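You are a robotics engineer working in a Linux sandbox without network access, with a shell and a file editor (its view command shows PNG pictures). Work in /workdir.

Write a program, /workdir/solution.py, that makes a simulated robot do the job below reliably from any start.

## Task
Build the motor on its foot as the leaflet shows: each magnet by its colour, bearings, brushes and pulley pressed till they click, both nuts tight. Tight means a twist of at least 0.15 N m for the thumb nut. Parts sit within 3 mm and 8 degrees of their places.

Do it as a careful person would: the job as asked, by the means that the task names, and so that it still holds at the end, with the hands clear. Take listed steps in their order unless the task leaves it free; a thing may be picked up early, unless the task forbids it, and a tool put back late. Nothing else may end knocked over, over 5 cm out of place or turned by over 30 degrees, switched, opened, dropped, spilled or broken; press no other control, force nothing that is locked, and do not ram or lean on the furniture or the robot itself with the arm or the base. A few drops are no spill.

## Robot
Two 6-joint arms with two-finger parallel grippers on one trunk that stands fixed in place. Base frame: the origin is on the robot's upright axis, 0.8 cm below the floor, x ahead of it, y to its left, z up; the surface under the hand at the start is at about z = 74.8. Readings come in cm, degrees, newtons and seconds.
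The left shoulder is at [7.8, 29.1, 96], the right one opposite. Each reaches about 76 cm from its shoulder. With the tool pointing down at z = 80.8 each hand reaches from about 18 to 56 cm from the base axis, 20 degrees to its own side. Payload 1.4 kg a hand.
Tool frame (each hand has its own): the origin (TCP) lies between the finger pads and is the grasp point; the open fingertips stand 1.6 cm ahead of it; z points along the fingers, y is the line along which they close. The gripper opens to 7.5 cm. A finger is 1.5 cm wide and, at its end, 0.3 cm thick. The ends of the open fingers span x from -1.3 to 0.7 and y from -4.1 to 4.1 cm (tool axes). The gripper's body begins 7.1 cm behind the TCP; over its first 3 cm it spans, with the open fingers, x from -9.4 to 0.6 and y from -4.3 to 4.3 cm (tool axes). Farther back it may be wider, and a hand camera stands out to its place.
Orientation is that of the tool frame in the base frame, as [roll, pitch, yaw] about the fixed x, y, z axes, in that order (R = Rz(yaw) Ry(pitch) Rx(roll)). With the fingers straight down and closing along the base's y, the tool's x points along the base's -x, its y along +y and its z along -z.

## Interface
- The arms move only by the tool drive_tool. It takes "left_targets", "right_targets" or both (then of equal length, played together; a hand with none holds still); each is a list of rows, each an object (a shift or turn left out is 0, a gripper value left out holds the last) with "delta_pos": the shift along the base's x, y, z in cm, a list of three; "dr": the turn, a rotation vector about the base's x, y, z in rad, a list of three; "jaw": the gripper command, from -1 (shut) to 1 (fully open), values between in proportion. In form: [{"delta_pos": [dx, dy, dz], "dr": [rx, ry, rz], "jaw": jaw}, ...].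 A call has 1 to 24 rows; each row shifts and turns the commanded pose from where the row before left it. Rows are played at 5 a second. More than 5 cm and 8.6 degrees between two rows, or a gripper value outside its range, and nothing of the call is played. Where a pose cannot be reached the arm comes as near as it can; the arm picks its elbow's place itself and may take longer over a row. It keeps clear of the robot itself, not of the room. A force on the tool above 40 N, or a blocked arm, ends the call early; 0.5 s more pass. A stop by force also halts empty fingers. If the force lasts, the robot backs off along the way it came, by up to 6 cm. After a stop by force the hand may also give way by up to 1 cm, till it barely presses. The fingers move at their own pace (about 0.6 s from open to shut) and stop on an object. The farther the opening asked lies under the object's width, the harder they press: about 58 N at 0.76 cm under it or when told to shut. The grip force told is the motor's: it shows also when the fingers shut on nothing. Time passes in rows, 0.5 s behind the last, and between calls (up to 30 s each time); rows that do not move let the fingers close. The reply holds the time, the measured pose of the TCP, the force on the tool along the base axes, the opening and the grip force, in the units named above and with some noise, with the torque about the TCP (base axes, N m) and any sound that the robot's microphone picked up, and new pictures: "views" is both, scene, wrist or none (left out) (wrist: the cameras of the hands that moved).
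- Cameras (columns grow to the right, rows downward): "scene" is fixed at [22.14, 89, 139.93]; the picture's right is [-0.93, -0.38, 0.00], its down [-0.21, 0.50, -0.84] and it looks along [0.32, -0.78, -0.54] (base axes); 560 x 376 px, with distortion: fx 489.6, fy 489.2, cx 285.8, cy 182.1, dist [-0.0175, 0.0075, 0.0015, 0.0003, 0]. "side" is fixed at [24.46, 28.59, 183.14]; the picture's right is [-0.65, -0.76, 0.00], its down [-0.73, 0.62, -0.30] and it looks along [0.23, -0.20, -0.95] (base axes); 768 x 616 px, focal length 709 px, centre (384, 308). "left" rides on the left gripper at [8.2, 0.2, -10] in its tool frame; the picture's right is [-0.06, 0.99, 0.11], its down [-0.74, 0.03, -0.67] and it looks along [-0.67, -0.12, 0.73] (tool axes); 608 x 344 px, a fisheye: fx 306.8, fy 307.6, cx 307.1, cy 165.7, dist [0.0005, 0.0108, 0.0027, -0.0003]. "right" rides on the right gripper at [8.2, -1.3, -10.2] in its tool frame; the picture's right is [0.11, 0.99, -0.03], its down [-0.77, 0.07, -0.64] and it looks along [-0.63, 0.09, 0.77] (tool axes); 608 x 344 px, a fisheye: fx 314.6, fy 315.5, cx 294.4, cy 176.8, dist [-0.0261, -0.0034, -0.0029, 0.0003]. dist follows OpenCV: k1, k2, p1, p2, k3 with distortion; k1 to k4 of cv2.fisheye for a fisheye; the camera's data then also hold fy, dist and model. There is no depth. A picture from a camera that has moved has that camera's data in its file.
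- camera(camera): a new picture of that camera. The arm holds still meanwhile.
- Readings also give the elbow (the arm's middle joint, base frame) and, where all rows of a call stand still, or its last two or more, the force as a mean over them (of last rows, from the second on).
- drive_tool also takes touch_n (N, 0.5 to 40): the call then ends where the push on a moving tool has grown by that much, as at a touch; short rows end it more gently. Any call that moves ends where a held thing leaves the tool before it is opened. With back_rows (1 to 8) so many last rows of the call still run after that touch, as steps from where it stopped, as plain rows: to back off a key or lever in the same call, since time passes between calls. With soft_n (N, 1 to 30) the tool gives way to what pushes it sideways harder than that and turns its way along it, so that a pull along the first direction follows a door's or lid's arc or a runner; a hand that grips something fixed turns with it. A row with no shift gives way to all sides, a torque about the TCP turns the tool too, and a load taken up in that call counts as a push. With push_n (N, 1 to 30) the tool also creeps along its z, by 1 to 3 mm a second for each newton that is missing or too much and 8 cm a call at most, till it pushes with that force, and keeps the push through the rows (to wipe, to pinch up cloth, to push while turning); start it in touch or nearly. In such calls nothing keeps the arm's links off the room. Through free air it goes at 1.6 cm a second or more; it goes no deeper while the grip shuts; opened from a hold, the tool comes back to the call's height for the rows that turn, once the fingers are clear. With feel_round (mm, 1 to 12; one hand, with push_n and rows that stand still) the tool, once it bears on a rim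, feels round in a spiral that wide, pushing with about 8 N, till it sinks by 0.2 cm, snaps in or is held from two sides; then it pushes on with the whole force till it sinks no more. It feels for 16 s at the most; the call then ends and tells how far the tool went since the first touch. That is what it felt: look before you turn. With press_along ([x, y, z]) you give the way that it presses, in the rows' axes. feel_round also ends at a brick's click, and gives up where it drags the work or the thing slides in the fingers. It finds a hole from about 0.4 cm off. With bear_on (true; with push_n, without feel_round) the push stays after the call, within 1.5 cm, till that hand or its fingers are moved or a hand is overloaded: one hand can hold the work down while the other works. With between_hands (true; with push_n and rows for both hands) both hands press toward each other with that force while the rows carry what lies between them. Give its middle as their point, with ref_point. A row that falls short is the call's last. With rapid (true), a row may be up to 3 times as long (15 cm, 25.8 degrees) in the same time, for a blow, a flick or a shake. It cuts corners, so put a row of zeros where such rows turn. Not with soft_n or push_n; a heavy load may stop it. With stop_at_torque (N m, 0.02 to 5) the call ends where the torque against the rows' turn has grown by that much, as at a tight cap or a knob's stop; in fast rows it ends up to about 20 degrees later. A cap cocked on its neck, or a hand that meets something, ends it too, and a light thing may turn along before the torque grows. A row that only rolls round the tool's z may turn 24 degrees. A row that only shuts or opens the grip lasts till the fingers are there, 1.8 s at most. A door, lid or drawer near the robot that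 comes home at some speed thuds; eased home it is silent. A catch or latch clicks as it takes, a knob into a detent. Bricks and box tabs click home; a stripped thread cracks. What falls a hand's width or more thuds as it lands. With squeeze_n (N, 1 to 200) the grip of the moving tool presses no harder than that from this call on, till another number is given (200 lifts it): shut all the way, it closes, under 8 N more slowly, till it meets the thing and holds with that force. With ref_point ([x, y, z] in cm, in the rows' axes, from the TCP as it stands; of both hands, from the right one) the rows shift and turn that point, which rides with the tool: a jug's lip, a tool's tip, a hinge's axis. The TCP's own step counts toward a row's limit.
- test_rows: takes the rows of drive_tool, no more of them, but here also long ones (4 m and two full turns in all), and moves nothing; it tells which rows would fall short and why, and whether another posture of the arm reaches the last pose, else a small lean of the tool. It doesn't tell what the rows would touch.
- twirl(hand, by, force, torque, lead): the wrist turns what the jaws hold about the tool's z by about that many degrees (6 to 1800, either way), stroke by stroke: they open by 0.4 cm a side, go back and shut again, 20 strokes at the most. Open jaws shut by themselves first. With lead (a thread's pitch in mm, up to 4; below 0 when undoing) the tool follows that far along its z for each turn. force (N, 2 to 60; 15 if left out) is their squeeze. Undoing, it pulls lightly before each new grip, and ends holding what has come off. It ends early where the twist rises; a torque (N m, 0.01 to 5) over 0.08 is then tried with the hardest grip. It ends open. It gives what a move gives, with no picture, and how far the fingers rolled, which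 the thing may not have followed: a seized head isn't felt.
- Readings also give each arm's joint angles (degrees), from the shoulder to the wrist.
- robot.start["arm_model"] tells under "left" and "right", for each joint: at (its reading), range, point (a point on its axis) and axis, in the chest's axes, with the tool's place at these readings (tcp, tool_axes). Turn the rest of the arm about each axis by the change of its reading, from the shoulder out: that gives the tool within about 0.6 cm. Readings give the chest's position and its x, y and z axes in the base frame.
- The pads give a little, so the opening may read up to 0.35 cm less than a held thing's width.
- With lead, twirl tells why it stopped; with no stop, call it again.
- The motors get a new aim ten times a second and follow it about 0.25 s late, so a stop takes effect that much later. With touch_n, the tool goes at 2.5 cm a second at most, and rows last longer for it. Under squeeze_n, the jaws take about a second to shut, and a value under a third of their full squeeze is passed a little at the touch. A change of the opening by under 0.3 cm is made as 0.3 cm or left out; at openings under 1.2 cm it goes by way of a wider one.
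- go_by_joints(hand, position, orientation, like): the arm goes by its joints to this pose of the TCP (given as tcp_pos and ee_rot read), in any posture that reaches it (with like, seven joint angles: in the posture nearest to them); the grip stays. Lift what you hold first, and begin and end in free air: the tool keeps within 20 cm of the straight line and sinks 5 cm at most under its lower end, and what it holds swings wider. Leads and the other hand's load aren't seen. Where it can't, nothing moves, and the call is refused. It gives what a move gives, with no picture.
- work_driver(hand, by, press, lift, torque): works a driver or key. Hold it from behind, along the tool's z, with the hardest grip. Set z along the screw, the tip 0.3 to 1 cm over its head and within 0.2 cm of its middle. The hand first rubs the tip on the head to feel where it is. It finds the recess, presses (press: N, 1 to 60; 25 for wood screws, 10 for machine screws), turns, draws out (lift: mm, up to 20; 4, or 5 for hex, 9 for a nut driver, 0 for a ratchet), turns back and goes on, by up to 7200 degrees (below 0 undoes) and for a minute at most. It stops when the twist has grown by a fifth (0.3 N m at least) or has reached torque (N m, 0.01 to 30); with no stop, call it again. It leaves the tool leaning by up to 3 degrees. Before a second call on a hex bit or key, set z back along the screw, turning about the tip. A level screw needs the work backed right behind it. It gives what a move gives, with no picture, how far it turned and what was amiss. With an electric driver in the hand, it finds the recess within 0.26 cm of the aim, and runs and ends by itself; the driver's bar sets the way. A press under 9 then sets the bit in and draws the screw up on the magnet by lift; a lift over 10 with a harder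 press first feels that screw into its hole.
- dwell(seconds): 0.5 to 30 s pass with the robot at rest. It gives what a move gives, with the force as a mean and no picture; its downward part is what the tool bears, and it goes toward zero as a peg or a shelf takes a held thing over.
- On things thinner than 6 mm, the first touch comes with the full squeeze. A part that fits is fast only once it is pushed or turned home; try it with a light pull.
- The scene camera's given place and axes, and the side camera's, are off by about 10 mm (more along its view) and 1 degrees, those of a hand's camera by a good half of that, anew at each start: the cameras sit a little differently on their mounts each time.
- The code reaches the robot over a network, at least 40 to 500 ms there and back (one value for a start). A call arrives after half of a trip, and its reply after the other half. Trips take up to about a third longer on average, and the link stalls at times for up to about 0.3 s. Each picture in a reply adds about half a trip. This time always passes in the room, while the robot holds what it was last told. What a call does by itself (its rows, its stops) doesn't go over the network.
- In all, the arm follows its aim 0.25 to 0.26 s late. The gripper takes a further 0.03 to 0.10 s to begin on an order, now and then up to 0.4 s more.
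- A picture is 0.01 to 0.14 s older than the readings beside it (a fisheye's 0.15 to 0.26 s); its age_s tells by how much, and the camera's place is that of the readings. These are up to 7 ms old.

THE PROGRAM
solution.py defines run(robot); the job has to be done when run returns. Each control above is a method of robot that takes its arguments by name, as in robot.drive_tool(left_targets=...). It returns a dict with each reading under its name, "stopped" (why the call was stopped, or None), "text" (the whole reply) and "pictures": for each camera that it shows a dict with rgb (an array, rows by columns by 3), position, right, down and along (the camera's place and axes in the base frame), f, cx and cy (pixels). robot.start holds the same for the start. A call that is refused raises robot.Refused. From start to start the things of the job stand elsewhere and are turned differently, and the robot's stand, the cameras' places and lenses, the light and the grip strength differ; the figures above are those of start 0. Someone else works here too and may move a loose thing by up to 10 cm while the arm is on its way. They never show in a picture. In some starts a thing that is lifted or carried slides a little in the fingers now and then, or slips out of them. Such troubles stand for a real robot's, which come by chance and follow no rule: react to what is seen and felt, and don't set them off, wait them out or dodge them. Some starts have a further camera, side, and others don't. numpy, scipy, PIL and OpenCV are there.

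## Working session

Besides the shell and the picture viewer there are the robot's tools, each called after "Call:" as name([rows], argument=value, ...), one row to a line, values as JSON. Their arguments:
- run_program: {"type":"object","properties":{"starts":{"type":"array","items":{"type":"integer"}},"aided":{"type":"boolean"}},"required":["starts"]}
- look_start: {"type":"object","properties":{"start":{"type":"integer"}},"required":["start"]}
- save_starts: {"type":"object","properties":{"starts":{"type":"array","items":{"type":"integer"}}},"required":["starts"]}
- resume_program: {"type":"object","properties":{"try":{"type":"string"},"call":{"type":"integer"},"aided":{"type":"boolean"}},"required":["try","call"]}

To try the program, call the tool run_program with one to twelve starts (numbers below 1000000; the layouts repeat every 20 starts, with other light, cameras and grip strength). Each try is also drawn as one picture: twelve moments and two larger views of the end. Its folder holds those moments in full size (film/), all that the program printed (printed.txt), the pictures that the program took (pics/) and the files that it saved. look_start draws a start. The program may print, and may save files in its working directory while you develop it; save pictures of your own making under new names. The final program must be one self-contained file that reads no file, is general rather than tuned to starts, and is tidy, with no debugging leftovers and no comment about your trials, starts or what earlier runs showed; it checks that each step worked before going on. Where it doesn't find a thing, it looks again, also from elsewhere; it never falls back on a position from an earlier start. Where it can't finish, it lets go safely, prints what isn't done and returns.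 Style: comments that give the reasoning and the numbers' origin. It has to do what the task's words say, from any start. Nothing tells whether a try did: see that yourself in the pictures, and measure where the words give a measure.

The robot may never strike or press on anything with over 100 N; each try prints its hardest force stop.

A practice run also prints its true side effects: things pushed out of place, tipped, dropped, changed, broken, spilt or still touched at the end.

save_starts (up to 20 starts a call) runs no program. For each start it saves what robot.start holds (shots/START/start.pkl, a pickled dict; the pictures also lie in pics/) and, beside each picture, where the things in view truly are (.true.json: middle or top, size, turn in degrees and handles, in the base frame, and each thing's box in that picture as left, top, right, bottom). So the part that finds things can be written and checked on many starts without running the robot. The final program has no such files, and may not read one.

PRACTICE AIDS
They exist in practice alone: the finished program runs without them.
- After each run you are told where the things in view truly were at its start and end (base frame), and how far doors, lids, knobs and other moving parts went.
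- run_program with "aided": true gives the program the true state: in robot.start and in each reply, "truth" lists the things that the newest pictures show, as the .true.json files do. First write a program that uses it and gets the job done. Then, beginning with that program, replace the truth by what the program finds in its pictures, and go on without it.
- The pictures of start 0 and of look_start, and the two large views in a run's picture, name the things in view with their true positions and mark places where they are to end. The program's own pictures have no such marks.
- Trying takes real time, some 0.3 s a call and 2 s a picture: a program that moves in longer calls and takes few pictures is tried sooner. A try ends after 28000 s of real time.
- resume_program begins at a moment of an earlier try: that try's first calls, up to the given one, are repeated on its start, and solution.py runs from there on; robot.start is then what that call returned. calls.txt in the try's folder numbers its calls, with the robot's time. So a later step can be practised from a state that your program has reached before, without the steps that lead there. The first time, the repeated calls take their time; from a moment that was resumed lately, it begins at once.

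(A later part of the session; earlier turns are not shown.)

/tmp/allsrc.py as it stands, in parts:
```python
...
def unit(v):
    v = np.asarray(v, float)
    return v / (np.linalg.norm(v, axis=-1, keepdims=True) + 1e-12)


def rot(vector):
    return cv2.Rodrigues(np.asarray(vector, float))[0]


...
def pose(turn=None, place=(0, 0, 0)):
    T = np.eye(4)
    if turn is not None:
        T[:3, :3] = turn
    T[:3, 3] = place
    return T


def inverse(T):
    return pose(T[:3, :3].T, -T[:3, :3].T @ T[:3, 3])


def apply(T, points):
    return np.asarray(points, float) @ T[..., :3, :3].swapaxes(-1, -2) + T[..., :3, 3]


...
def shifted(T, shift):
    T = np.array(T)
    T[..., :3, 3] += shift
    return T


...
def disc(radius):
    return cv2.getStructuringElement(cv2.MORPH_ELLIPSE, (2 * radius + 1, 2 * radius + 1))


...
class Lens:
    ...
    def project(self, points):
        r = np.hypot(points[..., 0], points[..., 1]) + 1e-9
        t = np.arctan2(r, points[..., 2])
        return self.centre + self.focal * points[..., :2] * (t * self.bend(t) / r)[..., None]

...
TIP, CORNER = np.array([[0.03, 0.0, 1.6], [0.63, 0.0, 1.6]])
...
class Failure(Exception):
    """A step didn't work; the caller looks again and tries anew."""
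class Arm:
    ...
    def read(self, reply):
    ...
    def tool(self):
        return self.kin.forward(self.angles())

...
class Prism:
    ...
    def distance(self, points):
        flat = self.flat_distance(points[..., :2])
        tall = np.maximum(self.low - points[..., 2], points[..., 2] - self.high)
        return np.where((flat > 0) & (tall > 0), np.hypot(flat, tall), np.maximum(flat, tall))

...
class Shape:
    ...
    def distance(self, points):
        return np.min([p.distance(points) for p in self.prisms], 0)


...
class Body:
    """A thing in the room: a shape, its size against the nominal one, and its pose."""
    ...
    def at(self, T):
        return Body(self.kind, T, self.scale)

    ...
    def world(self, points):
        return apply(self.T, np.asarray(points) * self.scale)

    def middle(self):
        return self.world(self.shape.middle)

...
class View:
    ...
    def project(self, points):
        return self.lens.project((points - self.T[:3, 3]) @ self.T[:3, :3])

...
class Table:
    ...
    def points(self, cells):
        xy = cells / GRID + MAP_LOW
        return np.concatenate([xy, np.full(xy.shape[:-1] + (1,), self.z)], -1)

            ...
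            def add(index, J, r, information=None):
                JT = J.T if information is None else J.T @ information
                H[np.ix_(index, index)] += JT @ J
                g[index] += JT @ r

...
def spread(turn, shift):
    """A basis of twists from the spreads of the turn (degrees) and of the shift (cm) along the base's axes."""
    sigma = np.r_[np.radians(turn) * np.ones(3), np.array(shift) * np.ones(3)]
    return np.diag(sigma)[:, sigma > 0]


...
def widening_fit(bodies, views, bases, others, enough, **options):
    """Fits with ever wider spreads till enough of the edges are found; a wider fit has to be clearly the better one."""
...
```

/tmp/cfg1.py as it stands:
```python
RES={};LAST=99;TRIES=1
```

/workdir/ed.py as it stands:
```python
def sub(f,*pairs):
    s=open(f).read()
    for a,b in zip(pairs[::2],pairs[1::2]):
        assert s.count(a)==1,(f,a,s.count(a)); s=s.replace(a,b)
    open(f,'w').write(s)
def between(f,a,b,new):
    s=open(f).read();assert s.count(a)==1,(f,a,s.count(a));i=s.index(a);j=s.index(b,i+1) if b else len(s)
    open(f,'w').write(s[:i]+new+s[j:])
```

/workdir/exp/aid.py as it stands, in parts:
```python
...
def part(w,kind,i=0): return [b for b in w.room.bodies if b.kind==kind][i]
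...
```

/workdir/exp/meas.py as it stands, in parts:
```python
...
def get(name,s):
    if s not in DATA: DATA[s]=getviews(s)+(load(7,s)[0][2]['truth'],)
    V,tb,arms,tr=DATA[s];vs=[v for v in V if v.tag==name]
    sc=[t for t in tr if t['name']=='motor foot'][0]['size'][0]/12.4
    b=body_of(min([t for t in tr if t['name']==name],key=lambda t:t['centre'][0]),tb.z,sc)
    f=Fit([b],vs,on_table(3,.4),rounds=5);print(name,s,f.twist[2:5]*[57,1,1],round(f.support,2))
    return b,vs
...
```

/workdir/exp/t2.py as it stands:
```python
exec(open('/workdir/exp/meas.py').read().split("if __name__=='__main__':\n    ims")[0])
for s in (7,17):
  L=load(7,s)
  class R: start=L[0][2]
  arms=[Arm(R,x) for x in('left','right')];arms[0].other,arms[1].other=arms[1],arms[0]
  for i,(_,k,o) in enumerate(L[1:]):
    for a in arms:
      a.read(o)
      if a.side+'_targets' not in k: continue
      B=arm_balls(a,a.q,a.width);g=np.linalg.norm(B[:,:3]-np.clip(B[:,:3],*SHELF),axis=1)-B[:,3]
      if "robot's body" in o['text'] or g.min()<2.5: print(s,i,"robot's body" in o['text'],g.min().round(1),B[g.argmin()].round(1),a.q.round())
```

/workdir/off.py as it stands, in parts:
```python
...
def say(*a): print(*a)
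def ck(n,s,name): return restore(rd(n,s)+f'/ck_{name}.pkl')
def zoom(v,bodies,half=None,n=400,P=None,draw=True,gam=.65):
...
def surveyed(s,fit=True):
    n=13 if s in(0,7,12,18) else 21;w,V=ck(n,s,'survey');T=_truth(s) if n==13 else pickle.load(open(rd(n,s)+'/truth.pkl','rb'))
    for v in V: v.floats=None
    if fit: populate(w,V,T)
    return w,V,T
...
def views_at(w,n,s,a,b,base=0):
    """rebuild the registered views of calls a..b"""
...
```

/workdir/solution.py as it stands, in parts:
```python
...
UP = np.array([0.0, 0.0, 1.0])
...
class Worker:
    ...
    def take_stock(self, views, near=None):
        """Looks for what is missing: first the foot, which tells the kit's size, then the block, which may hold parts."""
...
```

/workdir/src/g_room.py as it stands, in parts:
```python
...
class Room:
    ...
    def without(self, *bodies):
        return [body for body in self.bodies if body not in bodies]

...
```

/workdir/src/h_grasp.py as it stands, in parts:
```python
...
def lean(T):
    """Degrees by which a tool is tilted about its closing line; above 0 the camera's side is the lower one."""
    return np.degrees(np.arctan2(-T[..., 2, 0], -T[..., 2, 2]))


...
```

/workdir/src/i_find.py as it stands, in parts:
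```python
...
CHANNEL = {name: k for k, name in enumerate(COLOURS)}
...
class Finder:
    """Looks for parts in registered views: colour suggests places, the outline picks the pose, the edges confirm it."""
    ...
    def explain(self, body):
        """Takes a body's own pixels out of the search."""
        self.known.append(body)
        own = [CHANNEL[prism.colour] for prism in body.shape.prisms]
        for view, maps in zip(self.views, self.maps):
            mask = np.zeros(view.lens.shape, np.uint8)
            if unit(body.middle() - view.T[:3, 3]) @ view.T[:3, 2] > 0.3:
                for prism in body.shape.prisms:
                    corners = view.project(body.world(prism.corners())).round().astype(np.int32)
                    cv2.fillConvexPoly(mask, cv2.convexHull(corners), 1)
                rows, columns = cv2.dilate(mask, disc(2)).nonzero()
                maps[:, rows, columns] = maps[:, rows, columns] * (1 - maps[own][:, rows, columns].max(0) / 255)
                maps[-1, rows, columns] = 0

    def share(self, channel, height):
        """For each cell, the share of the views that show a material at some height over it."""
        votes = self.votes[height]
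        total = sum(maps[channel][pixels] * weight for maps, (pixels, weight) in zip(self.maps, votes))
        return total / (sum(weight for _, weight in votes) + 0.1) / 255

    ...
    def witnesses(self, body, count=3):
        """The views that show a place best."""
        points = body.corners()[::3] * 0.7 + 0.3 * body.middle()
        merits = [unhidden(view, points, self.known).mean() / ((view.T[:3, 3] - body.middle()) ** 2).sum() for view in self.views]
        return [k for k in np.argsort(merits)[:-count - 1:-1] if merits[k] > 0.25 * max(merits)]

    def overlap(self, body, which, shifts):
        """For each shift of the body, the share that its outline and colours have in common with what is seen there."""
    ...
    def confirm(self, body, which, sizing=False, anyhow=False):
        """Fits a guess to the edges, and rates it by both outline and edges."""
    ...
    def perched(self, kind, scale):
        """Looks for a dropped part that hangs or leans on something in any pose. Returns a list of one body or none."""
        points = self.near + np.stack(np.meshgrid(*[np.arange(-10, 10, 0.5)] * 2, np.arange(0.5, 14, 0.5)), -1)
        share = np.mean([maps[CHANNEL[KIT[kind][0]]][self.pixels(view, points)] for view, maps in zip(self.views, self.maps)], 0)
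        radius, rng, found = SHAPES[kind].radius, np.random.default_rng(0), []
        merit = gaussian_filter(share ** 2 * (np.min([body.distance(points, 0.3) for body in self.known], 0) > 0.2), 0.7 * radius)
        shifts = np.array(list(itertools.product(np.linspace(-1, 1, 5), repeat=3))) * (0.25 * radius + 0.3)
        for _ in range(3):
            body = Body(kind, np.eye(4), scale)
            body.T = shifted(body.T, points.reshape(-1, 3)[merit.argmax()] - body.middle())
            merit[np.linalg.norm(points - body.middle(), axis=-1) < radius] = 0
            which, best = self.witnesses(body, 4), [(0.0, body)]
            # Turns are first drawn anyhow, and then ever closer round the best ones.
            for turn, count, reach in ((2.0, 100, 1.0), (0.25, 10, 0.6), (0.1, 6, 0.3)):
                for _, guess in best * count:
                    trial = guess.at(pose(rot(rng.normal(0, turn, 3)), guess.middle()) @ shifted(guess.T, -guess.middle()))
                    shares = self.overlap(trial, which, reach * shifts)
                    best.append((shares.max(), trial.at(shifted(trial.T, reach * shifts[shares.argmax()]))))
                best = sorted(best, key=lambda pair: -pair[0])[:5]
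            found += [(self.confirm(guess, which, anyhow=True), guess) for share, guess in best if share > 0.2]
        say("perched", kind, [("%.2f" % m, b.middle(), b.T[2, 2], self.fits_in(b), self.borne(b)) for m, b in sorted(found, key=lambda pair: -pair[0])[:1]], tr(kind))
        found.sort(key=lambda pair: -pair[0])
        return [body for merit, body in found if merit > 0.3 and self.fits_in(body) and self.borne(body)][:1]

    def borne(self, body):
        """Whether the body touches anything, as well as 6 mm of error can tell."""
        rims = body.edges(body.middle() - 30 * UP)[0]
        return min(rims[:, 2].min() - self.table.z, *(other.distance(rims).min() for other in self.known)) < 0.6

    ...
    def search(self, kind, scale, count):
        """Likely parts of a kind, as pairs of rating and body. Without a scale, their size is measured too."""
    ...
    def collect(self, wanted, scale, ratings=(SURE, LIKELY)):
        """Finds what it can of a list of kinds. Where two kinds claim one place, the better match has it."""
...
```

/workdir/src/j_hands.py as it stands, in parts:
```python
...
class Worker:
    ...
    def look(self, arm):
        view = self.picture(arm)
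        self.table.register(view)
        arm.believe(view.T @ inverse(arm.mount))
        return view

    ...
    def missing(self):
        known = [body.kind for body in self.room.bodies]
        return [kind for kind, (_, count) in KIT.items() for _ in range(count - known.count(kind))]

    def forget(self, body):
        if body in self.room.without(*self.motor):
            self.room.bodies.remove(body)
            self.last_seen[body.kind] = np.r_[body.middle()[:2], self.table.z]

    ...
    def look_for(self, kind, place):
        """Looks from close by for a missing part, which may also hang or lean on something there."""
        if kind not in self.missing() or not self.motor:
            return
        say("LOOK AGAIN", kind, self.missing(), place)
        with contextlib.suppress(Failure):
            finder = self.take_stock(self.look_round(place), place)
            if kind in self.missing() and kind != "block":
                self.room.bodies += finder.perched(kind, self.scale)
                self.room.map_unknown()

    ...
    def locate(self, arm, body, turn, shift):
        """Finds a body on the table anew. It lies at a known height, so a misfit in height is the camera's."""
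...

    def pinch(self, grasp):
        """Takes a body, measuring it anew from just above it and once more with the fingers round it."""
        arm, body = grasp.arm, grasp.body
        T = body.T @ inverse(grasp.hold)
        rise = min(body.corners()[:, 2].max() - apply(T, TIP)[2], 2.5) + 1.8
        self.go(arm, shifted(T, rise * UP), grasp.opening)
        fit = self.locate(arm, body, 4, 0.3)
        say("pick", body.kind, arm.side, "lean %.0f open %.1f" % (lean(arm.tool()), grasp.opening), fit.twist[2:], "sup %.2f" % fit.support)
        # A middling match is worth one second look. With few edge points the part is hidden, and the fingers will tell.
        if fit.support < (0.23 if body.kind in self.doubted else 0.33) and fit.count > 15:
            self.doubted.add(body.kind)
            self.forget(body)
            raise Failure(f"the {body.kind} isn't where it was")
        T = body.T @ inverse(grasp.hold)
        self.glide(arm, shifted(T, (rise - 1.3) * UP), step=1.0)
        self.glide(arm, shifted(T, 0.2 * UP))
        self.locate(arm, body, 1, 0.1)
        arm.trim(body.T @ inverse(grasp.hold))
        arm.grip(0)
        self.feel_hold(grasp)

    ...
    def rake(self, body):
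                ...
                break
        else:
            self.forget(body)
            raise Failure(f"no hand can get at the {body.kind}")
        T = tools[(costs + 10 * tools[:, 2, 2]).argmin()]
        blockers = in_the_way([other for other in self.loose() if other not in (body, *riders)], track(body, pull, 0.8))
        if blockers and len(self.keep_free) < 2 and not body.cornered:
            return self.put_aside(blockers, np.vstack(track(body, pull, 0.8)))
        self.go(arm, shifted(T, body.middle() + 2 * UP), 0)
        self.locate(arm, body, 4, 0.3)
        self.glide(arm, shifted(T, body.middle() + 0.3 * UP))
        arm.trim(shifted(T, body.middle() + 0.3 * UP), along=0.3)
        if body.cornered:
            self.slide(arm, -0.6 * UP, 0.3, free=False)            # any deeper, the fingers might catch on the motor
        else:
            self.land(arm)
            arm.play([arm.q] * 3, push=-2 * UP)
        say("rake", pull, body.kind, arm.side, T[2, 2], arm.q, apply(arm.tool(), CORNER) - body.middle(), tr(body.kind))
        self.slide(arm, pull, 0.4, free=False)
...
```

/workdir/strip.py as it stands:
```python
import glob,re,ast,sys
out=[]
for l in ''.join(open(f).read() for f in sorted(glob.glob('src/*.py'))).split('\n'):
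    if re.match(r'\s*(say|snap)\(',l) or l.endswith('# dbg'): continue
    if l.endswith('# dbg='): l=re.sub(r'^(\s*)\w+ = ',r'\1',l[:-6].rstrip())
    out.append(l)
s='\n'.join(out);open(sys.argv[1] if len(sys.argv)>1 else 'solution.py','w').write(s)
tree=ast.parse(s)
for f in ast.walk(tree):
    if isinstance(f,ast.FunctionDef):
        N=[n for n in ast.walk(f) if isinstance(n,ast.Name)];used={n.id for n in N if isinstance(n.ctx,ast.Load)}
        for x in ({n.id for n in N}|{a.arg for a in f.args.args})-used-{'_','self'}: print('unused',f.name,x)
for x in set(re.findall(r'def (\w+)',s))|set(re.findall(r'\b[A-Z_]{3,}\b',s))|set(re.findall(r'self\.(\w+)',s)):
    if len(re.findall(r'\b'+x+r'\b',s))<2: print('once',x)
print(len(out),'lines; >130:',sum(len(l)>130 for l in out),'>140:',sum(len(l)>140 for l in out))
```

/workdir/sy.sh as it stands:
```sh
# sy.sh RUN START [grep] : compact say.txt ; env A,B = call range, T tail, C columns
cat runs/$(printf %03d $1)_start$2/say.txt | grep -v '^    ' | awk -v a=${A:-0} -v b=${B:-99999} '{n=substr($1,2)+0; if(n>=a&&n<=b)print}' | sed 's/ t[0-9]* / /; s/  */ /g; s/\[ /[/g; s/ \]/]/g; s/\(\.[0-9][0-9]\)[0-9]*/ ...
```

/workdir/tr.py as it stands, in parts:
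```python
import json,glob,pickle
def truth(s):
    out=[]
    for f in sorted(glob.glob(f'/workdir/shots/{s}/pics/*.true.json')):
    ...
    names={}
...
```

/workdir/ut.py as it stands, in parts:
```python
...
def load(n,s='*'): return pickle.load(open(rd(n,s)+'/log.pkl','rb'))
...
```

```bash
cd /workdir && export OMP_NUM_THREADS=1 && A=1235 B=1272 C=210 sh sy.sh 39 117 | grep -v "^#[0-9]* TEXT \['stops so far: 1, the hardest at 40 N'\]" | tail -9; python3 - <<'E'
from ed import *
between('src/i_find.py','''        own = [CHANNEL[prism.colour] for prism in body.shape.prisms]
''','''    def share(self''','''        # The foot's colours count all over it, but for those of its two marks: a magnet may have fallen onto it.
        marks = [prism for prism in body.shape.prisms if body.kind == "foot" and prism.colour in ("red", "blue")]
        groups = [[prism for prism in body.shape.prisms if prism not in marks], *([mark] for mark in marks)]
        for (view, maps), prisms in itertools.product(zip(self.views, self.maps), groups):
            mask, own = np.zeros(view.lens.shape, np.uint8), [CHANNEL[prism.colour] for prism in prisms]
            if unit(body.middle() - view.T[:3, 3]) @ view.T[:3, 2] > 0.3:
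                for prism in prisms:
                    corners = view.project(body.world(prism.corners())).round().astype(np.int32)
                    cv2.fillConvexPoly(mask, cv2.convexHull(corners), 1)
                rows, columns = cv2.dilate(mask, disc(2)).nonzero()
                maps[:, rows, columns] = maps[:, rows, columns] * (1 - maps[own][:, rows, columns].max(0) / 255)
                maps[-1, rows, columns] = 0

''')
sub('src/i_find.py',
'''        """Whether the body touches anything, as well as 6 mm of error can tell."""
''','''        """Whether the body touches anything and isn't sunk into the table, as well as 6 mm of error can tell."""
''',
'''        return min(rims[:, 2].min() - self.table.z, *(other.distance(rims).min() for other in self.known)) < 0.6''',
'''        return abs(min(rims[:, 2].min() - self.table.z, *(other.distance(rims).min() for other in self.known))) < 0.6''')
E
cat > t_.py <<'E'
from off import *
for s,c,kind,b in [(101,3,'blue magnet',946),(101,3,'blue magnet',966),(101,3,'blue magnet',1021),(105,2,'red magnet',388),(105,2,'red magnet',398),(105,2,'red magnet',417),(117,3,'blue magnet',611),(117,3,'blue magnet',665)][int(sys.argv[1])::2]:
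    w=ck(39,s,'%02d'%c);w.room.bodies.remove(part(w,kind));V=views_at(w,39,s,b-14,b)[-4:]
    t=[t for l in load(39,s)[b-14:b+1] for t in l[2].get('truth') or [] if t['name']==kind][-1]
    tr=lambda *a:''
    F=Finder(w.room,V,w.room.bodies,np.r_[t['centre'][:2],w.table.z]+[1,-1,0]);say=lambda *a:None
    r=F.collect([kind],w.scale);how='flat'
    if not r: r=F.perched(kind,w.scale);how='perched'
    print(s,b,how,[(x.middle().round(1),x.T[2,:3].round(2),np.round(x.info,2)) for x in r],t['centre'],t['tilt'],flush=True)
    cv2.imwrite('/tmp/z_%d_%d.png'%(s,b),np.vstack([zoom(v,r,5,190,np.array(t['centre'])) for v in V[:2]]))
E
(python3 t_.py 0 >/tmp/p0 & python3 t_.py 1 > /tmp/p1; wait) 2>&1 | tail -5; cat /tmp/p0 /tmp/p1 | sort | sed 's/array//g; s/  */ /g'; python3 -c "
import cv2,glob,numpy as np
cv2.imwrite('/tmp/v.png',np.hstack([cv2.imread(f) for f in sorted(glob.glob('/tmp/z_1*.png'))]))"
```

```text
#1244 width 4.36 4.36 skew -0 moved [. .01 -.02 .07] sup .69
#1248 weight .8 hold change [.32 -1.9 .21 -.07 .05 .08] sup .84 66 [.26 .28 .5 .49 1.04 .62]
#1251 down [.15 .82 .2 -.31 .22 -.01]
#1254 rests [.02 .08 .05 .01] sup .55 <gnet [47.6 16.6] y-59 t90 [73.2 74.7]>
#1254 fetch blue magnet hops 2 cost 6.6 .5s
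#1257 pick blue magnet left lean 46 open 6.1 [-. .02 -. .03] sup .55
#1267 TEXT ['stops so far: 1, the hardest at 40 N', 'stopped in row 2 (left hand): the force on the tool passed its limit at 40 N (the readings are from after the stop); the commanded pose is now the measured o
#1268 width .0 4.28 skew 1 moved [.07 -.08 -.07 -.09] sup .18
#1270 FAILURE the fingers missed the blue magnet ['fit_magnet', 'bring', 'bring', 'fetch', 'pinch', 'feel_hold'] <foot [35.9 1.4] y-179 t0 [73.2 82.7]> <ture [39.4 36.2] y177 t0 [73.2 84.1]> <acer [35.8 -22.9] 
  File "/tmp/allsrc.py", line 1812, in perched
    say("perched", kind, [("%.2f" % m, b.middle(), b.T[2, 2], self.fits_in(b), self.borne(b)) for m, b in sorted(found, key=lambda pair: -pair[0])[:1]], tr(kind))
                                                                                                                                                         ~~^^^^^^
  File "<string>", line 16, in tr
AttributeError: 'NoneType' object has no attribute 'truth'Traceback (most recent call last):
  File "<string>", line 3, in <module>
    cv2.imwrite('/tmp/v.png',np.hstack([cv2.imread(f) for f in sorted(glob.glob('/tmp/z_1*.png'))]))
                             ~~~~~~~~~^^^^^^^^^^^^^^^^^^^^^^^^^^^^^^^^^^^^^^^^^^^^^^^^^^^^^^^^^^^^^
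    return _nx.concatenate(arrs, 1, dtype=dtype, casting=casting)
           ~~~~~~~~~~~~~~~^^^^^^^^^^^^^^^^^^^^^^^^^^^^^^^^^^^^^^^
ValueError: need at least one array to concatenate
```

View /tmp/v.png

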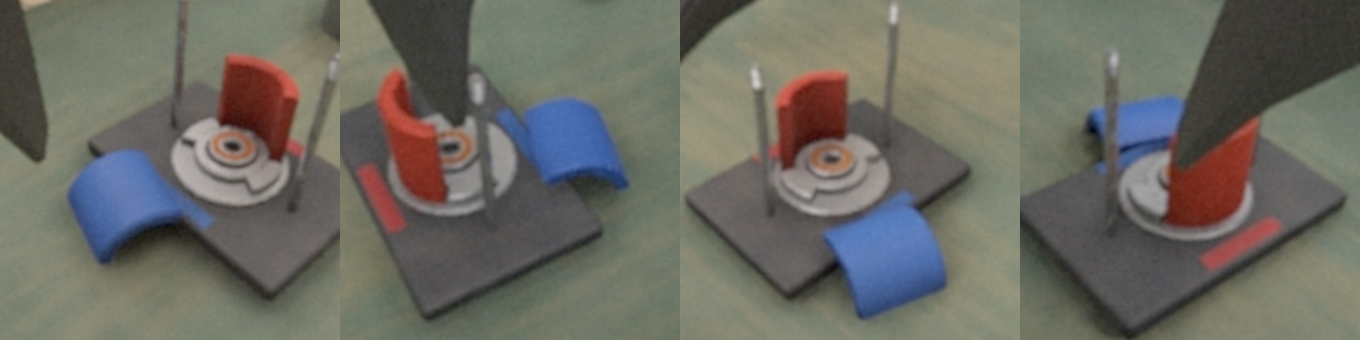

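```bash
cd /workdir && export OMP_NUM_THREADS=1 && sed -i "s/^from off import \*/from off import *\nimport off;off.tr=lambda *a:'';off.say=lambda *a:None/" t_.py && (python3 t_.py 0 >/tmp/p0 & python3 t_.py 1 > /tmp/p1; wait) 2>&1 | tail -5; cat /tmp/p0 /tmp/p1 | sort | sed 's/array//g; s/  */ /g'; python3 -c "
import cv2,glob,numpy as np
cv2.imwrite('/tmp/v.png',np.hstack([cv2.imread(f) for f in sorted(glob.glob('/tmp/z_1*.png'))]))"
```

```text
101 1021 perched [(([35.3, -6.1, 75.4]), ([ 0.11, -0.99, 0.03]), ([0.58, 0.29]))] [35.1, -6.6, 75.7] 74
101 946 perched [(([35.2, -6. , 74.7]), ([-0.28, 0.96, -0.01]), ([0.47, 0.3 ]))] [35.1, -6.6, 75.7] 74
101 966 perched [(([35.3, -6.1, 75.7]), ([0.02, 0.97, 0.26]), ([0.62, 0.62]))] [35.1, -6.6, 75.7] 74
105 388 perched [(([35.3, -3.4, 75.3]), ([ 0.41, -0.91, 0.01]), ([0.83, 0.48]))] [35.0, -3.0, 75.7] 90
105 398 perched [(([35.3, -3.4, 75.3]), ([ 0.41, -0.91, 0. ]), ([0.81, 0.5 ]))] [35.0, -3.0, 75.7] 90
105 417 perched [(([35.3, -3.4, 75.3]), ([ 0.42, -0.91, 0.01]), ([0.8 , 0.51]))] [35.0, -3.0, 75.7] 90
117 611 perched [(([30.1, -2. , 74.4]), ([-0.34, 0.94, 0.01]), ([0.79, 0.71]))] [30.0, -1.7, 74.5] 90
117 665 perched [(([30.1, -1.9, 74.4]), ([-0.34, 0.94, -0.01]), ([0.85, 0.64]))] [30.0, -1.7, 74.5] 90
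```

View /tmp/v.png

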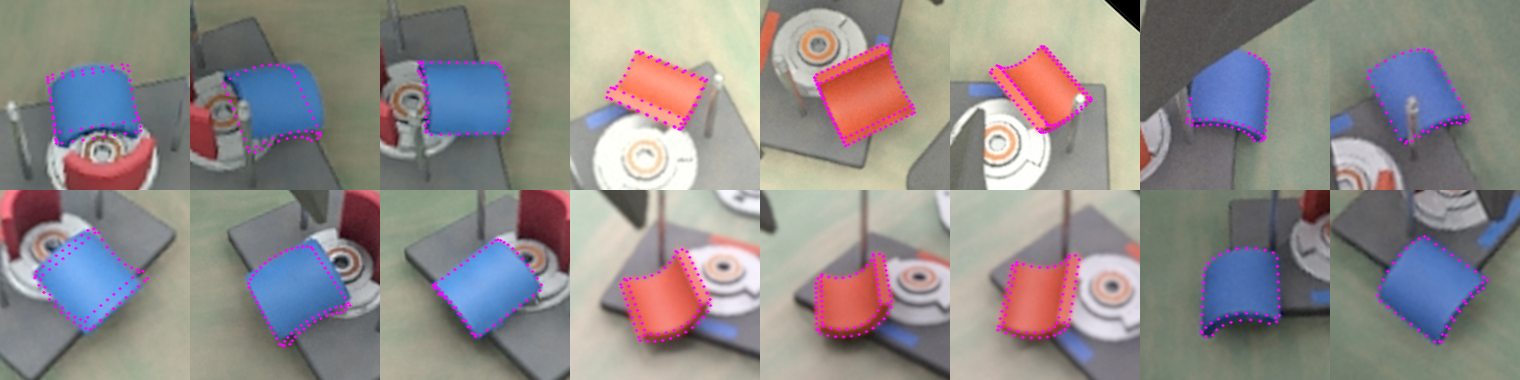

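```bash
cd /workdir && export OMP_NUM_THREADS=1 && python3 - <<'E'
from ed import *
between('src/i_find.py','''        for _ in range(3):
            body = Body(kind, np.eye(4), scale)''','''        say("perched"''','''
        def turned(guess, spread, reach):
            """A guess turned at random by some radians and then shifted to fit, with its overlap."""
            trial = guess.at(pose(rot(rng.normal(0, spread, 3)), guess.middle()) @ shifted(guess.T, -guess.middle()))
            shares = self.overlap(trial, which, reach * shifts)
            return shares.max(), trial.at(shifted(trial.T, reach * shifts[shares.argmax()]))

        for count in (250, 100, 100):
            body = Body(kind, np.eye(4), scale)
            body.T = shifted(body.T, points.reshape(-1, 3)[merit.argmax()] - body.middle())
            merit[np.linalg.norm(points - body.middle(), axis=-1) < radius] = 0
            which = self.witnesses(body, 4)
            # Turns are first drawn anyhow, and then ever closer round each of the best ones.
            for best in sorted((turned(body, 2.0, 1.0) for _ in range(count)), key=lambda pair: -pair[0])[:count // 25]:
                for turn in np.linspace(0.3, 0.08, 16):
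                    best = max(best, turned(best[1], turn, 2.5 * turn), key=lambda pair: pair[0])
                if best[0] > 0.2:
                    found.append((self.confirm(best[1], which, anyhow=True), best[1]))
''')
sub('src/i_find.py','def turned(guess, spread, reach)','def turned(guess, turn, reach)','rng.normal(0, spread, 3)','rng.normal(0, turn, 3)')
sub('src/j_hands.py',
'''            if kind in self.missing() and kind != "block":
''','''            # Any pose fits some other thing too easily, so this is kept to where the part can have fallen.
            if kind in self.missing() and kind != "block" and np.linalg.norm(place - self.last_seen.get(kind, np.inf)) < 25:
''',
'''        fit = self.locate(arm, body, 4, 0.3)
        say("pick", body.kind, arm.side, "lean %.0f open %.1f" % (lean(arm.tool()), grasp.opening), fit.twist[2:], "sup %.2f" % fit.support)
        # A middling match is worth one second look. With few edge points the part is hidden, and the fingers will tell.
        if fit.support < (0.23 if body.kind in self.doubted else 0.33) and fit.count > 15:
            self.doubted.add(body.kind)
            self.forget(body)
            raise Failure(f"the {body.kind} isn't where it was")
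''','''        self.make_sure(arm, body)
''',
'''    def pinch(self, grasp):''','''    def make_sure(self, arm, body):
        """Measures a body from just above it, before it is touched."""
        fit = self.locate(arm, body, 4, 0.3)
        say("pick", body.kind, arm.side, "lean %.0f open %.1f" % (lean(arm.tool()), arm.width), fit.twist[2:], "sup %.2f" % fit.support)
        # A middling match is worth one second look. With few edge points the part is hidden, and the fingers will tell.
        if fit.support < (0.23 if body.kind in self.doubted else 0.33) and fit.count > 15:
            self.doubted.add(body.kind)
            self.forget(body)
            raise Failure(f"the {body.kind} isn't where it was")

    def pinch(self, grasp):''')
E
(python3 t_.py 0 >/tmp/p0 & python3 t_.py 1 > /tmp/p1; wait) 2>&1 | tail -5; cat /tmp/p0 /tmp/p1 | sort | sed 's/array//g; s/  */ /g'
cat > t2_.py <<'E'
from off import *
import off,re;off.tr=lambda *a:'';off.say=lambda *a:None
fs=sorted(glob.glob('runs/03[3-9]_start*/say.txt'))[int(sys.argv[1])::2]
for f in fs:
    n,s=map(int,re.findall(r'\d+',f));txt=open(f).read().split('\n')
    R=[l for l in txt if ' rake [' in l]
    if not R: continue
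    L=load(n,s)
    for l in R[:2]:
        c=int(l.split()[0][1:]);kind=re.search(r'\] ([a-z ]+) (left|right)',l)[1]
        w=ck(n,s,'00');v=views_at(w,n,s,max(i for i in range(c) if L[i][0]=='camera'),c)[0]
        tip=apply(v.T@inverse(v.arm.mount),TIP);B=[b for b in w.room.bodies if b.kind==kind and np.linalg.norm(b.middle()-tip)<9]
        if B:
            fit=widening_fit(B[:1],[v],[spread((0,0,k*4),(k*.3,k*.3,.08)) for k in (1,3)],w.room.without(B[0]),.4);print(s,kind[:5],'%.2f/%d'%(fit.support,fit.count),end='; ',flush=True)
E
(python3 t2_.py 0 >/tmp/p0 & python3 t2_.py 1 > /tmp/p1; wait) 2>&1 | tail -5; cat /tmp/p0 /tmp/p1
```

```text
101 1021 perched [(([35.3, -6. , 75.7]), ([0.04, 0.96, 0.27]), ([0.61, 0.65]))] [35.1, -6.6, 75.7] 74
101 946 perched [(([35.2, -6.1, 75.7]), ([0.01, 0.96, 0.26]), ([0.61, 0.62]))] [35.1, -6.6, 75.7] 74
101 966 perched [(([35.3, -6.1, 75.7]), ([0.01, 0.97, 0.26]), ([0.62, 0.62]))] [35.1, -6.6, 75.7] 74
105 388 perched [(([35.3, -3.4, 75.3]), ([ 0.41, -0.91, 0.01]), ([0.83, 0.48]))] [35.0, -3.0, 75.7] 90
105 398 perched [(([35.3, -3.4, 75.3]), ([ 0.41, -0.91, 0. ]), ([0.81, 0.5 ]))] [35.0, -3.0, 75.7] 90
105 417 perched [(([35.3, -3.4, 75.3]), ([ 0.42, -0.91, 0.01]), ([0.8 , 0.51]))] [35.0, -3.0, 75.7] 90
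117 611 perched [(([30.1, -1.9, 74.4]), ([0.36, 0.93, 0. ]), ([0.83, 0.66]))] [30.0, -1.7, 74.5] 90
117 665 perched [(([30.1, -1.9, 74.4]), ([-0.34, 0.94, -0.01]), ([0.86, 0.64]))] [30.0, -1.7, 74.5] 90
94 space 0.41/67; 109 blue  0.58/102; 49 blue  0.49/98; 59 nut 0.49/89; 77 brush 0.51/93; 79 nut 0.43/81; 79 nut 0.00/56; 69 blue  0.50/94; 
```

```bash
cd /workdir && export OMP_NUM_THREADS=1 && sed -i "s/if ' rake \[' in l\]/if ' rake [' in l and '] block' in l]/; s/03\[3-9\]/03[1-9]/; s/tip)<9/tip)<14/" t2_.py && (python3 t2_.py 0 >/tmp/p0 & python3 t2_.py 1 > /tmp/p1; wait) 2>&1 | tail -3; cat /tmp/p0 /tmp/p1; echo; python3 - <<'E'
from ed import *
sub('src/j_hands.py','''2 * UP), 0)
        self.locate(arm, body, 4, 0.3)
''','''2 * UP), 0)
        self.make_sure(arm, body)
''')
E
sh mk.sh exp/aid.py exp/full.py /tmp/cfg1.py; sh mkall.sh 9 14 2>&1 | tail -4 | cut -c1-300; python3 strip.py && python3 chk.py; wc -l solution.py; awk 'length>130' solution.py | head; grep -n "say(\|snap(\|dbg\|pickle\|open(" solution.py | head; diff /tmp/final_v1.py solution.py | grep -c '^[<>]'; cp solution.py /tmp/final_v2.py
```

```text
S9: GAVE UP tightening the nuts|drag 10.6 [51.22 4.35] [35.5 6. ] -30 w 3.3 ['spacer', 'fan', 'shield', 'red magnet'] 5s|drag 2.8 [34.39 6.01] [33.5 6. ] -15 w 3.3 [] 2s|FAILURE the nut doesn't come tight ['tighten_nuts', 'tn', 'turn_nut']| #2508
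S14: NOROUTE right [ 83. -10. 138. -1. 134. 90.] 25.0 4.49 58 [19.79 5.66 94.31 0.18] 4.0|NOROUTE right [ 8. 37. 115. 58. 18. 81.] 15.0 7.75 38 [ 36.3 -14.68 83.04 1. ] 4.0|GAVE UP tightening the nuts|drag 13.7 [52.46 5. ] [40. 6.] -15 w 0.5 ['fan', 'shield'] 9s|drag 5.4 [38.61 7.68] [37.5 9. ] -0 w
unused any_lean arm
unused needed_lean arm
unused little_lean arm
once BORDER_REPLICATE
once INTER_NEAREST
once TM_CCORR_NORMED
once ZYX
once INTER_CUBIC
once MORPH_ELLIPSE
once TCP
3210 lines; >130: 0 >140: 0
3209 solution.py
164
```

```bash
cd /workdir && export OMP_NUM_THREADS=1 && grep -E "rake.* block" runs/0[23]*/say.txt | cut -c1-110 | head -6; T=12 C=90 G="FAIL|GAVE|CRASH" sh -c 'grep -E "FAIL|GAVE|CRASH" /tmp/m14.txt | cut -c1-140'; diff /tmp/final_v1.py solution.py | grep '^>' | sed -n '1,200p' | grep -E '#|"""' | cut -c1-150
```

```text
runs/028_start12/say.txt:#301 t661 ===== rake block
runs/028_start12/say.txt:#307 t675 rake block right 0 [11.43 64.22 60.78 26.8  86.78 85.89] sup 0.59 [ 0.07 -0
runs/029_start12/say.txt:#130 t312 ===== rake block
runs/029_start12/say.txt:#142 t333 rake block right -0.8090169943749475 [ 21.5   68.47  55.71  20.91  91.48 -7
GAVE UP tightening the nuts
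#2712 t4434 FAILURE the nut doesn't come tight ['tighten_nuts', 'tn', 'turn_nut'] <ring [37.5 -2.5] y-152 t0 [74.5 75.4]> <ring [51.2 -25.0]
>         self.cornered = False          # it has fallen to where no clean grasp gets at it
>     """Balls that cover the way along which a body is shifted."""
>     """Balls that cover the hand, what it holds, and the arm (some 8 cm thick, 12 at the elbow), for one or many postures."""
> # Where nothing else fits, a cornered part is taken by its wall.
>     """Tool poses that pinch the body with a level closing line; for each, a row of its pinch's width, skew and way.
>     """
>             # The pads are 1.2 cm wide at their ends, so they still cover the pinch's middle.
>         # The foot's colours count all over it, but for those of its two marks: a magnet may have fallen onto it.
>             """A guess turned at random by some radians and then shifted to fit, with its overlap."""
>             # Turns are first drawn anyhow, and then ever closer round each of the best ones.
>         """Whether the body touches anything and isn't sunk into the table, as well as 6 mm of error can tell."""
>             # Any pose fits some other thing too easily, so this is kept to where the part can have fallen.
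>         """Measures a body from just above it, before it is touched."""
>         """Takes a body, measuring it anew from just above it and once more with the fingers round it."""
>         """Ways to rake a thing past what is fixed: the arm, the side on which it is hooked, turns of the tool, and the pull."""
>         # Shut and rolled on its side, a hand reaches 6 cm farther than it pinches.
>         # A cornered part goes away from the motor, in a direction in which it doesn't run into what it leans on.
>         """Hooks the shut fingers behind a thing's edge, and draws it to where a hand can get at it."""
>             self.slide(arm, -0.6 * UP, 0.3, free=False)            # any deeper, the fingers might catch on the motor
>         """Whether a part that was lost has turned up on something, askew by more than 7 degrees, or close beside the foot."""
```

Call:
run_program(starts=[120,121,84,85,86,88,91,114,95,96])

```text
start 120: the simulator could not run this start; take another

start 121: the simulator could not run this start; take another

start 84: the simulator could not run this start; take another

start 85: the simulator could not run this start; take another

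start 86: the simulator could not run this start; take another

start 88: the simulator could not run this start; take another

start 91: the simulator could not run this start; take another

start 114: the simulator could not run this start; take another

start 95: the simulator could not run this start; take another

start 96: the simulator could not run this start; take another
```

```bash
cd /workdir; df -h /workdir /tmp | cat; free -m; du -sh runs; ls -d runs/04* 2>/dev/null | head -12; ls runs/040_start120 2>/dev/null; ps aux --sort=-rss | head -6 | cut -c1-160; cmp solution.py /tmp/final_v2.py && python3 -c "
import solution; print('imports', callable(solution.run))"
```

```text
Filesystem      Size  Used Avail Use% Mounted on
/dev/vda        252G   31G   51G  38% /
/dev/vda        252G   31G   51G  38% /
               total        used        free      shared  buff/cache   available
Mem:            3984         336        3682          13         177        3647
Swap:              0           0           0
30G	runs
runs/040_start114
runs/040_start120
runs/040_start121
runs/040_start84
runs/040_start85
runs/040_start86
runs/040_start88
runs/040_start91
runs/040_start95
runs/040_start96
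pics
printed.txt
solution.py
USER       PID %CPU %MEM    VSZ   RSS TTY      STAT START   TIME COMMAND
root         1  0.6  0.3  69636 15652 ?        S<Ll Jan04  13:21 /process_api --firecracker-init --addr 0.0.0.0:2024 --max-ws-buffer-size 32768 --block-local-co
agent    23549  0.0  0.1   7112  4236 ?        R    05:55   0:00 ps aux --sort=-rss
agent    23551  0.0  0.0   7696  3384 ?        S    05:55   0:00 cut -c1-160
agent    23538  0.0  0.0   6080  3312 ?        S    05:55   0:00 bash /dev/fd/3
imports True
```

```bash
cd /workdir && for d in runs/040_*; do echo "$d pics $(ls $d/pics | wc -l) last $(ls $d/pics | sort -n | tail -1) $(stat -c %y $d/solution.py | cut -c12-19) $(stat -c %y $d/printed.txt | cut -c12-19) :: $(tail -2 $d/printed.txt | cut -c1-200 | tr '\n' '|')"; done
```

```text
runs/040_start114 pics 48 last 057_right.png 05:37:10 05:37:11 :: 
runs/040_start120 pics 48 last 055_right.png 05:36:41 05:36:41 :: 
runs/040_start121 pics 48 last 055_right.png 05:37:37 05:37:37 :: 
runs/040_start84 pics 48 last 055_right.png 05:36:34 05:36:34 :: 
runs/040_start85 pics 48 last 055_right.png 05:36:35 05:36:35 :: 
runs/040_start86 pics 48 last 053_right.png 05:37:14 05:37:14 :: 
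runs/040_start88 pics 48 last 055_right.png 05:36:39 05:36:39 :: 
runs/040_start91 pics 48 last 057_right.png 05:37:36 05:37:36 :: 
runs/040_start95 pics 48 last 055_right.png 05:37:08 05:37:08 :: 
runs/040_start96 pics 48 last 055_right.png 05:37:03 05:37:03 :: 
```

```bash
cd /workdir && export OMP_NUM_THREADS=1; for d in runs/040_start{120,84,91} runs/038_start82; do echo $d $(stat -c %y $d/solution.py | cut -c12-19) $(ls -l --time-style=full-iso $d/pics | awk 'NR>1{print $9,substr($7,1,8)}' | grep png | sort -n | sed -n '23,25p' | tr '\n' ' '); done; cat /tmp/t2.py | head -20; cat > t2_.py <<'E'
from off import *
import off,resource;off.tr=lambda *a:'';off.say=lambda *a:None
w,V,T=surveyed(int(sys.argv[1]),False);w.room.bodies=[];w.motor=[];w.last_seen={};w.searches=0
t=time.time();w.take_stock(V);print('missing',w.missing(),'%.0fs'%(time.time()-t),resource.getrusage(0).ru_maxrss//1024,'MB')
E
(timeout 300 python3 t2_.py 4 & timeout 300 python3 t2_.py 11; wait) 2>&1 | tail
```

```text
runs/040_start120 05:36:41 052_right.png 00:00:00 055_right.png 00:00:00
runs/040_start84 05:36:34 052_right.png 00:00:00 055_right.png 00:00:00
runs/040_start91 05:37:36 055_right.png 00:00:00 057_right.png 00:00:00
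runs/038_start82 20:32:09 052_right.png 00:00:00 054_right.png 00:00:00 057_left.png 00:00:00
import sys;sys.path.insert(0,'/workdir')
from off import *
import off
off.say=lambda *a:0
for s in SURVEYED:
    w,V,T=surveyed(s,False)
    w.room=Room(w.table);w.motor=[];w.last_seen={};w.scale=None
    t=time.time();w.take_stock(V)
    old=[Body(*b) for b in pickle.load(open(f'/tmp/found{s}.pkl','rb'))]
    d=[(b.kind,min([np.linalg.norm(b.middle()-o.middle())+abs(b.T[2,2]-o.T[2,2])+(b.kind in('block','foot'))*(1-b.T[:3,0]@o.T[:3,0]) for o in old if o.kind==b.kind],default=99)) for b in w.room.bodies]
    print(s,w.missing(),[(k,round(float(x),1)) for k,x in d if x>.4],'%.2f'%min(b.merit for b in w.room.bodies),'%.0fs'%(time.time()-t),flush=True)
  File "/workdir/t2_.py", line 4, in <module>
    t=time.time();w.take_stock(V);print('missing',w.missing(),'%.0fs'%(time.time()-t),resource.getrusage(0).ru_maxrss//1024,'MB')
                  ~~~~~~~~~~~~^^^
  File "/tmp/allsrc.py", line 2060, in take_stock
    self.room.map_unknown()
    ~~~~~~~~~~~~~~~~~~~~~^^
  File "/tmp/allsrc.py", line 1241, in map_unknown
    self.accounted |= body.distance(cells + 0.5 * UP) < 1.5
    ^^^^^^^^^^^^^^
AttributeError: 'Room' object has no attribute 'accounted'
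```

```bash
cd /workdir && export OMP_NUM_THREADS=1 && sed -i 's/w.room.bodies=\[\];/w.room=Room(w.table);w.scale=None;/' t2_.py && (timeout 300 python3 t2_.py 4 & timeout 300 python3 t2_.py 11; wait) 2>&1 | tail -4; cmp solution.py /tmp/final_v2.py && echo "solution.py is final v2"
```

```text
missing [] 22s 358 MB
missing [] 29s 368 MB
solution.py is final v2
```

```bash
cd /workdir && cmp solution.py /tmp/final_v2.py && wc -l solution.py && free -m && ps aux --sort=-rss | head -5
```

```text
3209 solution.py
               total        used        free      shared  buff/cache   available
Mem:            3984         376        3535          13         345        3607
Swap:              0           0           0
USER       PID %CPU %MEM    VSZ   RSS TTY      STAT START   TIME COMMAND
root         1  0.6  0.3  69552 15608 ?        S<Ll Jan04  13:24 /process_api --firecracker-init --addr 0.0.0.0:2024 --max-ws-buffer-size 32768 --block-local-connections --log-vsock-port 5002 --control-vsock-port 5001 --listen-vsock-port 2024 --tcp-readiness-only --auth-required
agent    23947  0.0  0.1   7112  4204 ?        R    06:27   0:00 ps aux --sort=-rss
agent      449  0.0  0.0   6080  3556 ?        Ss   Jan04   0:01 bash /dev/fd/3
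```

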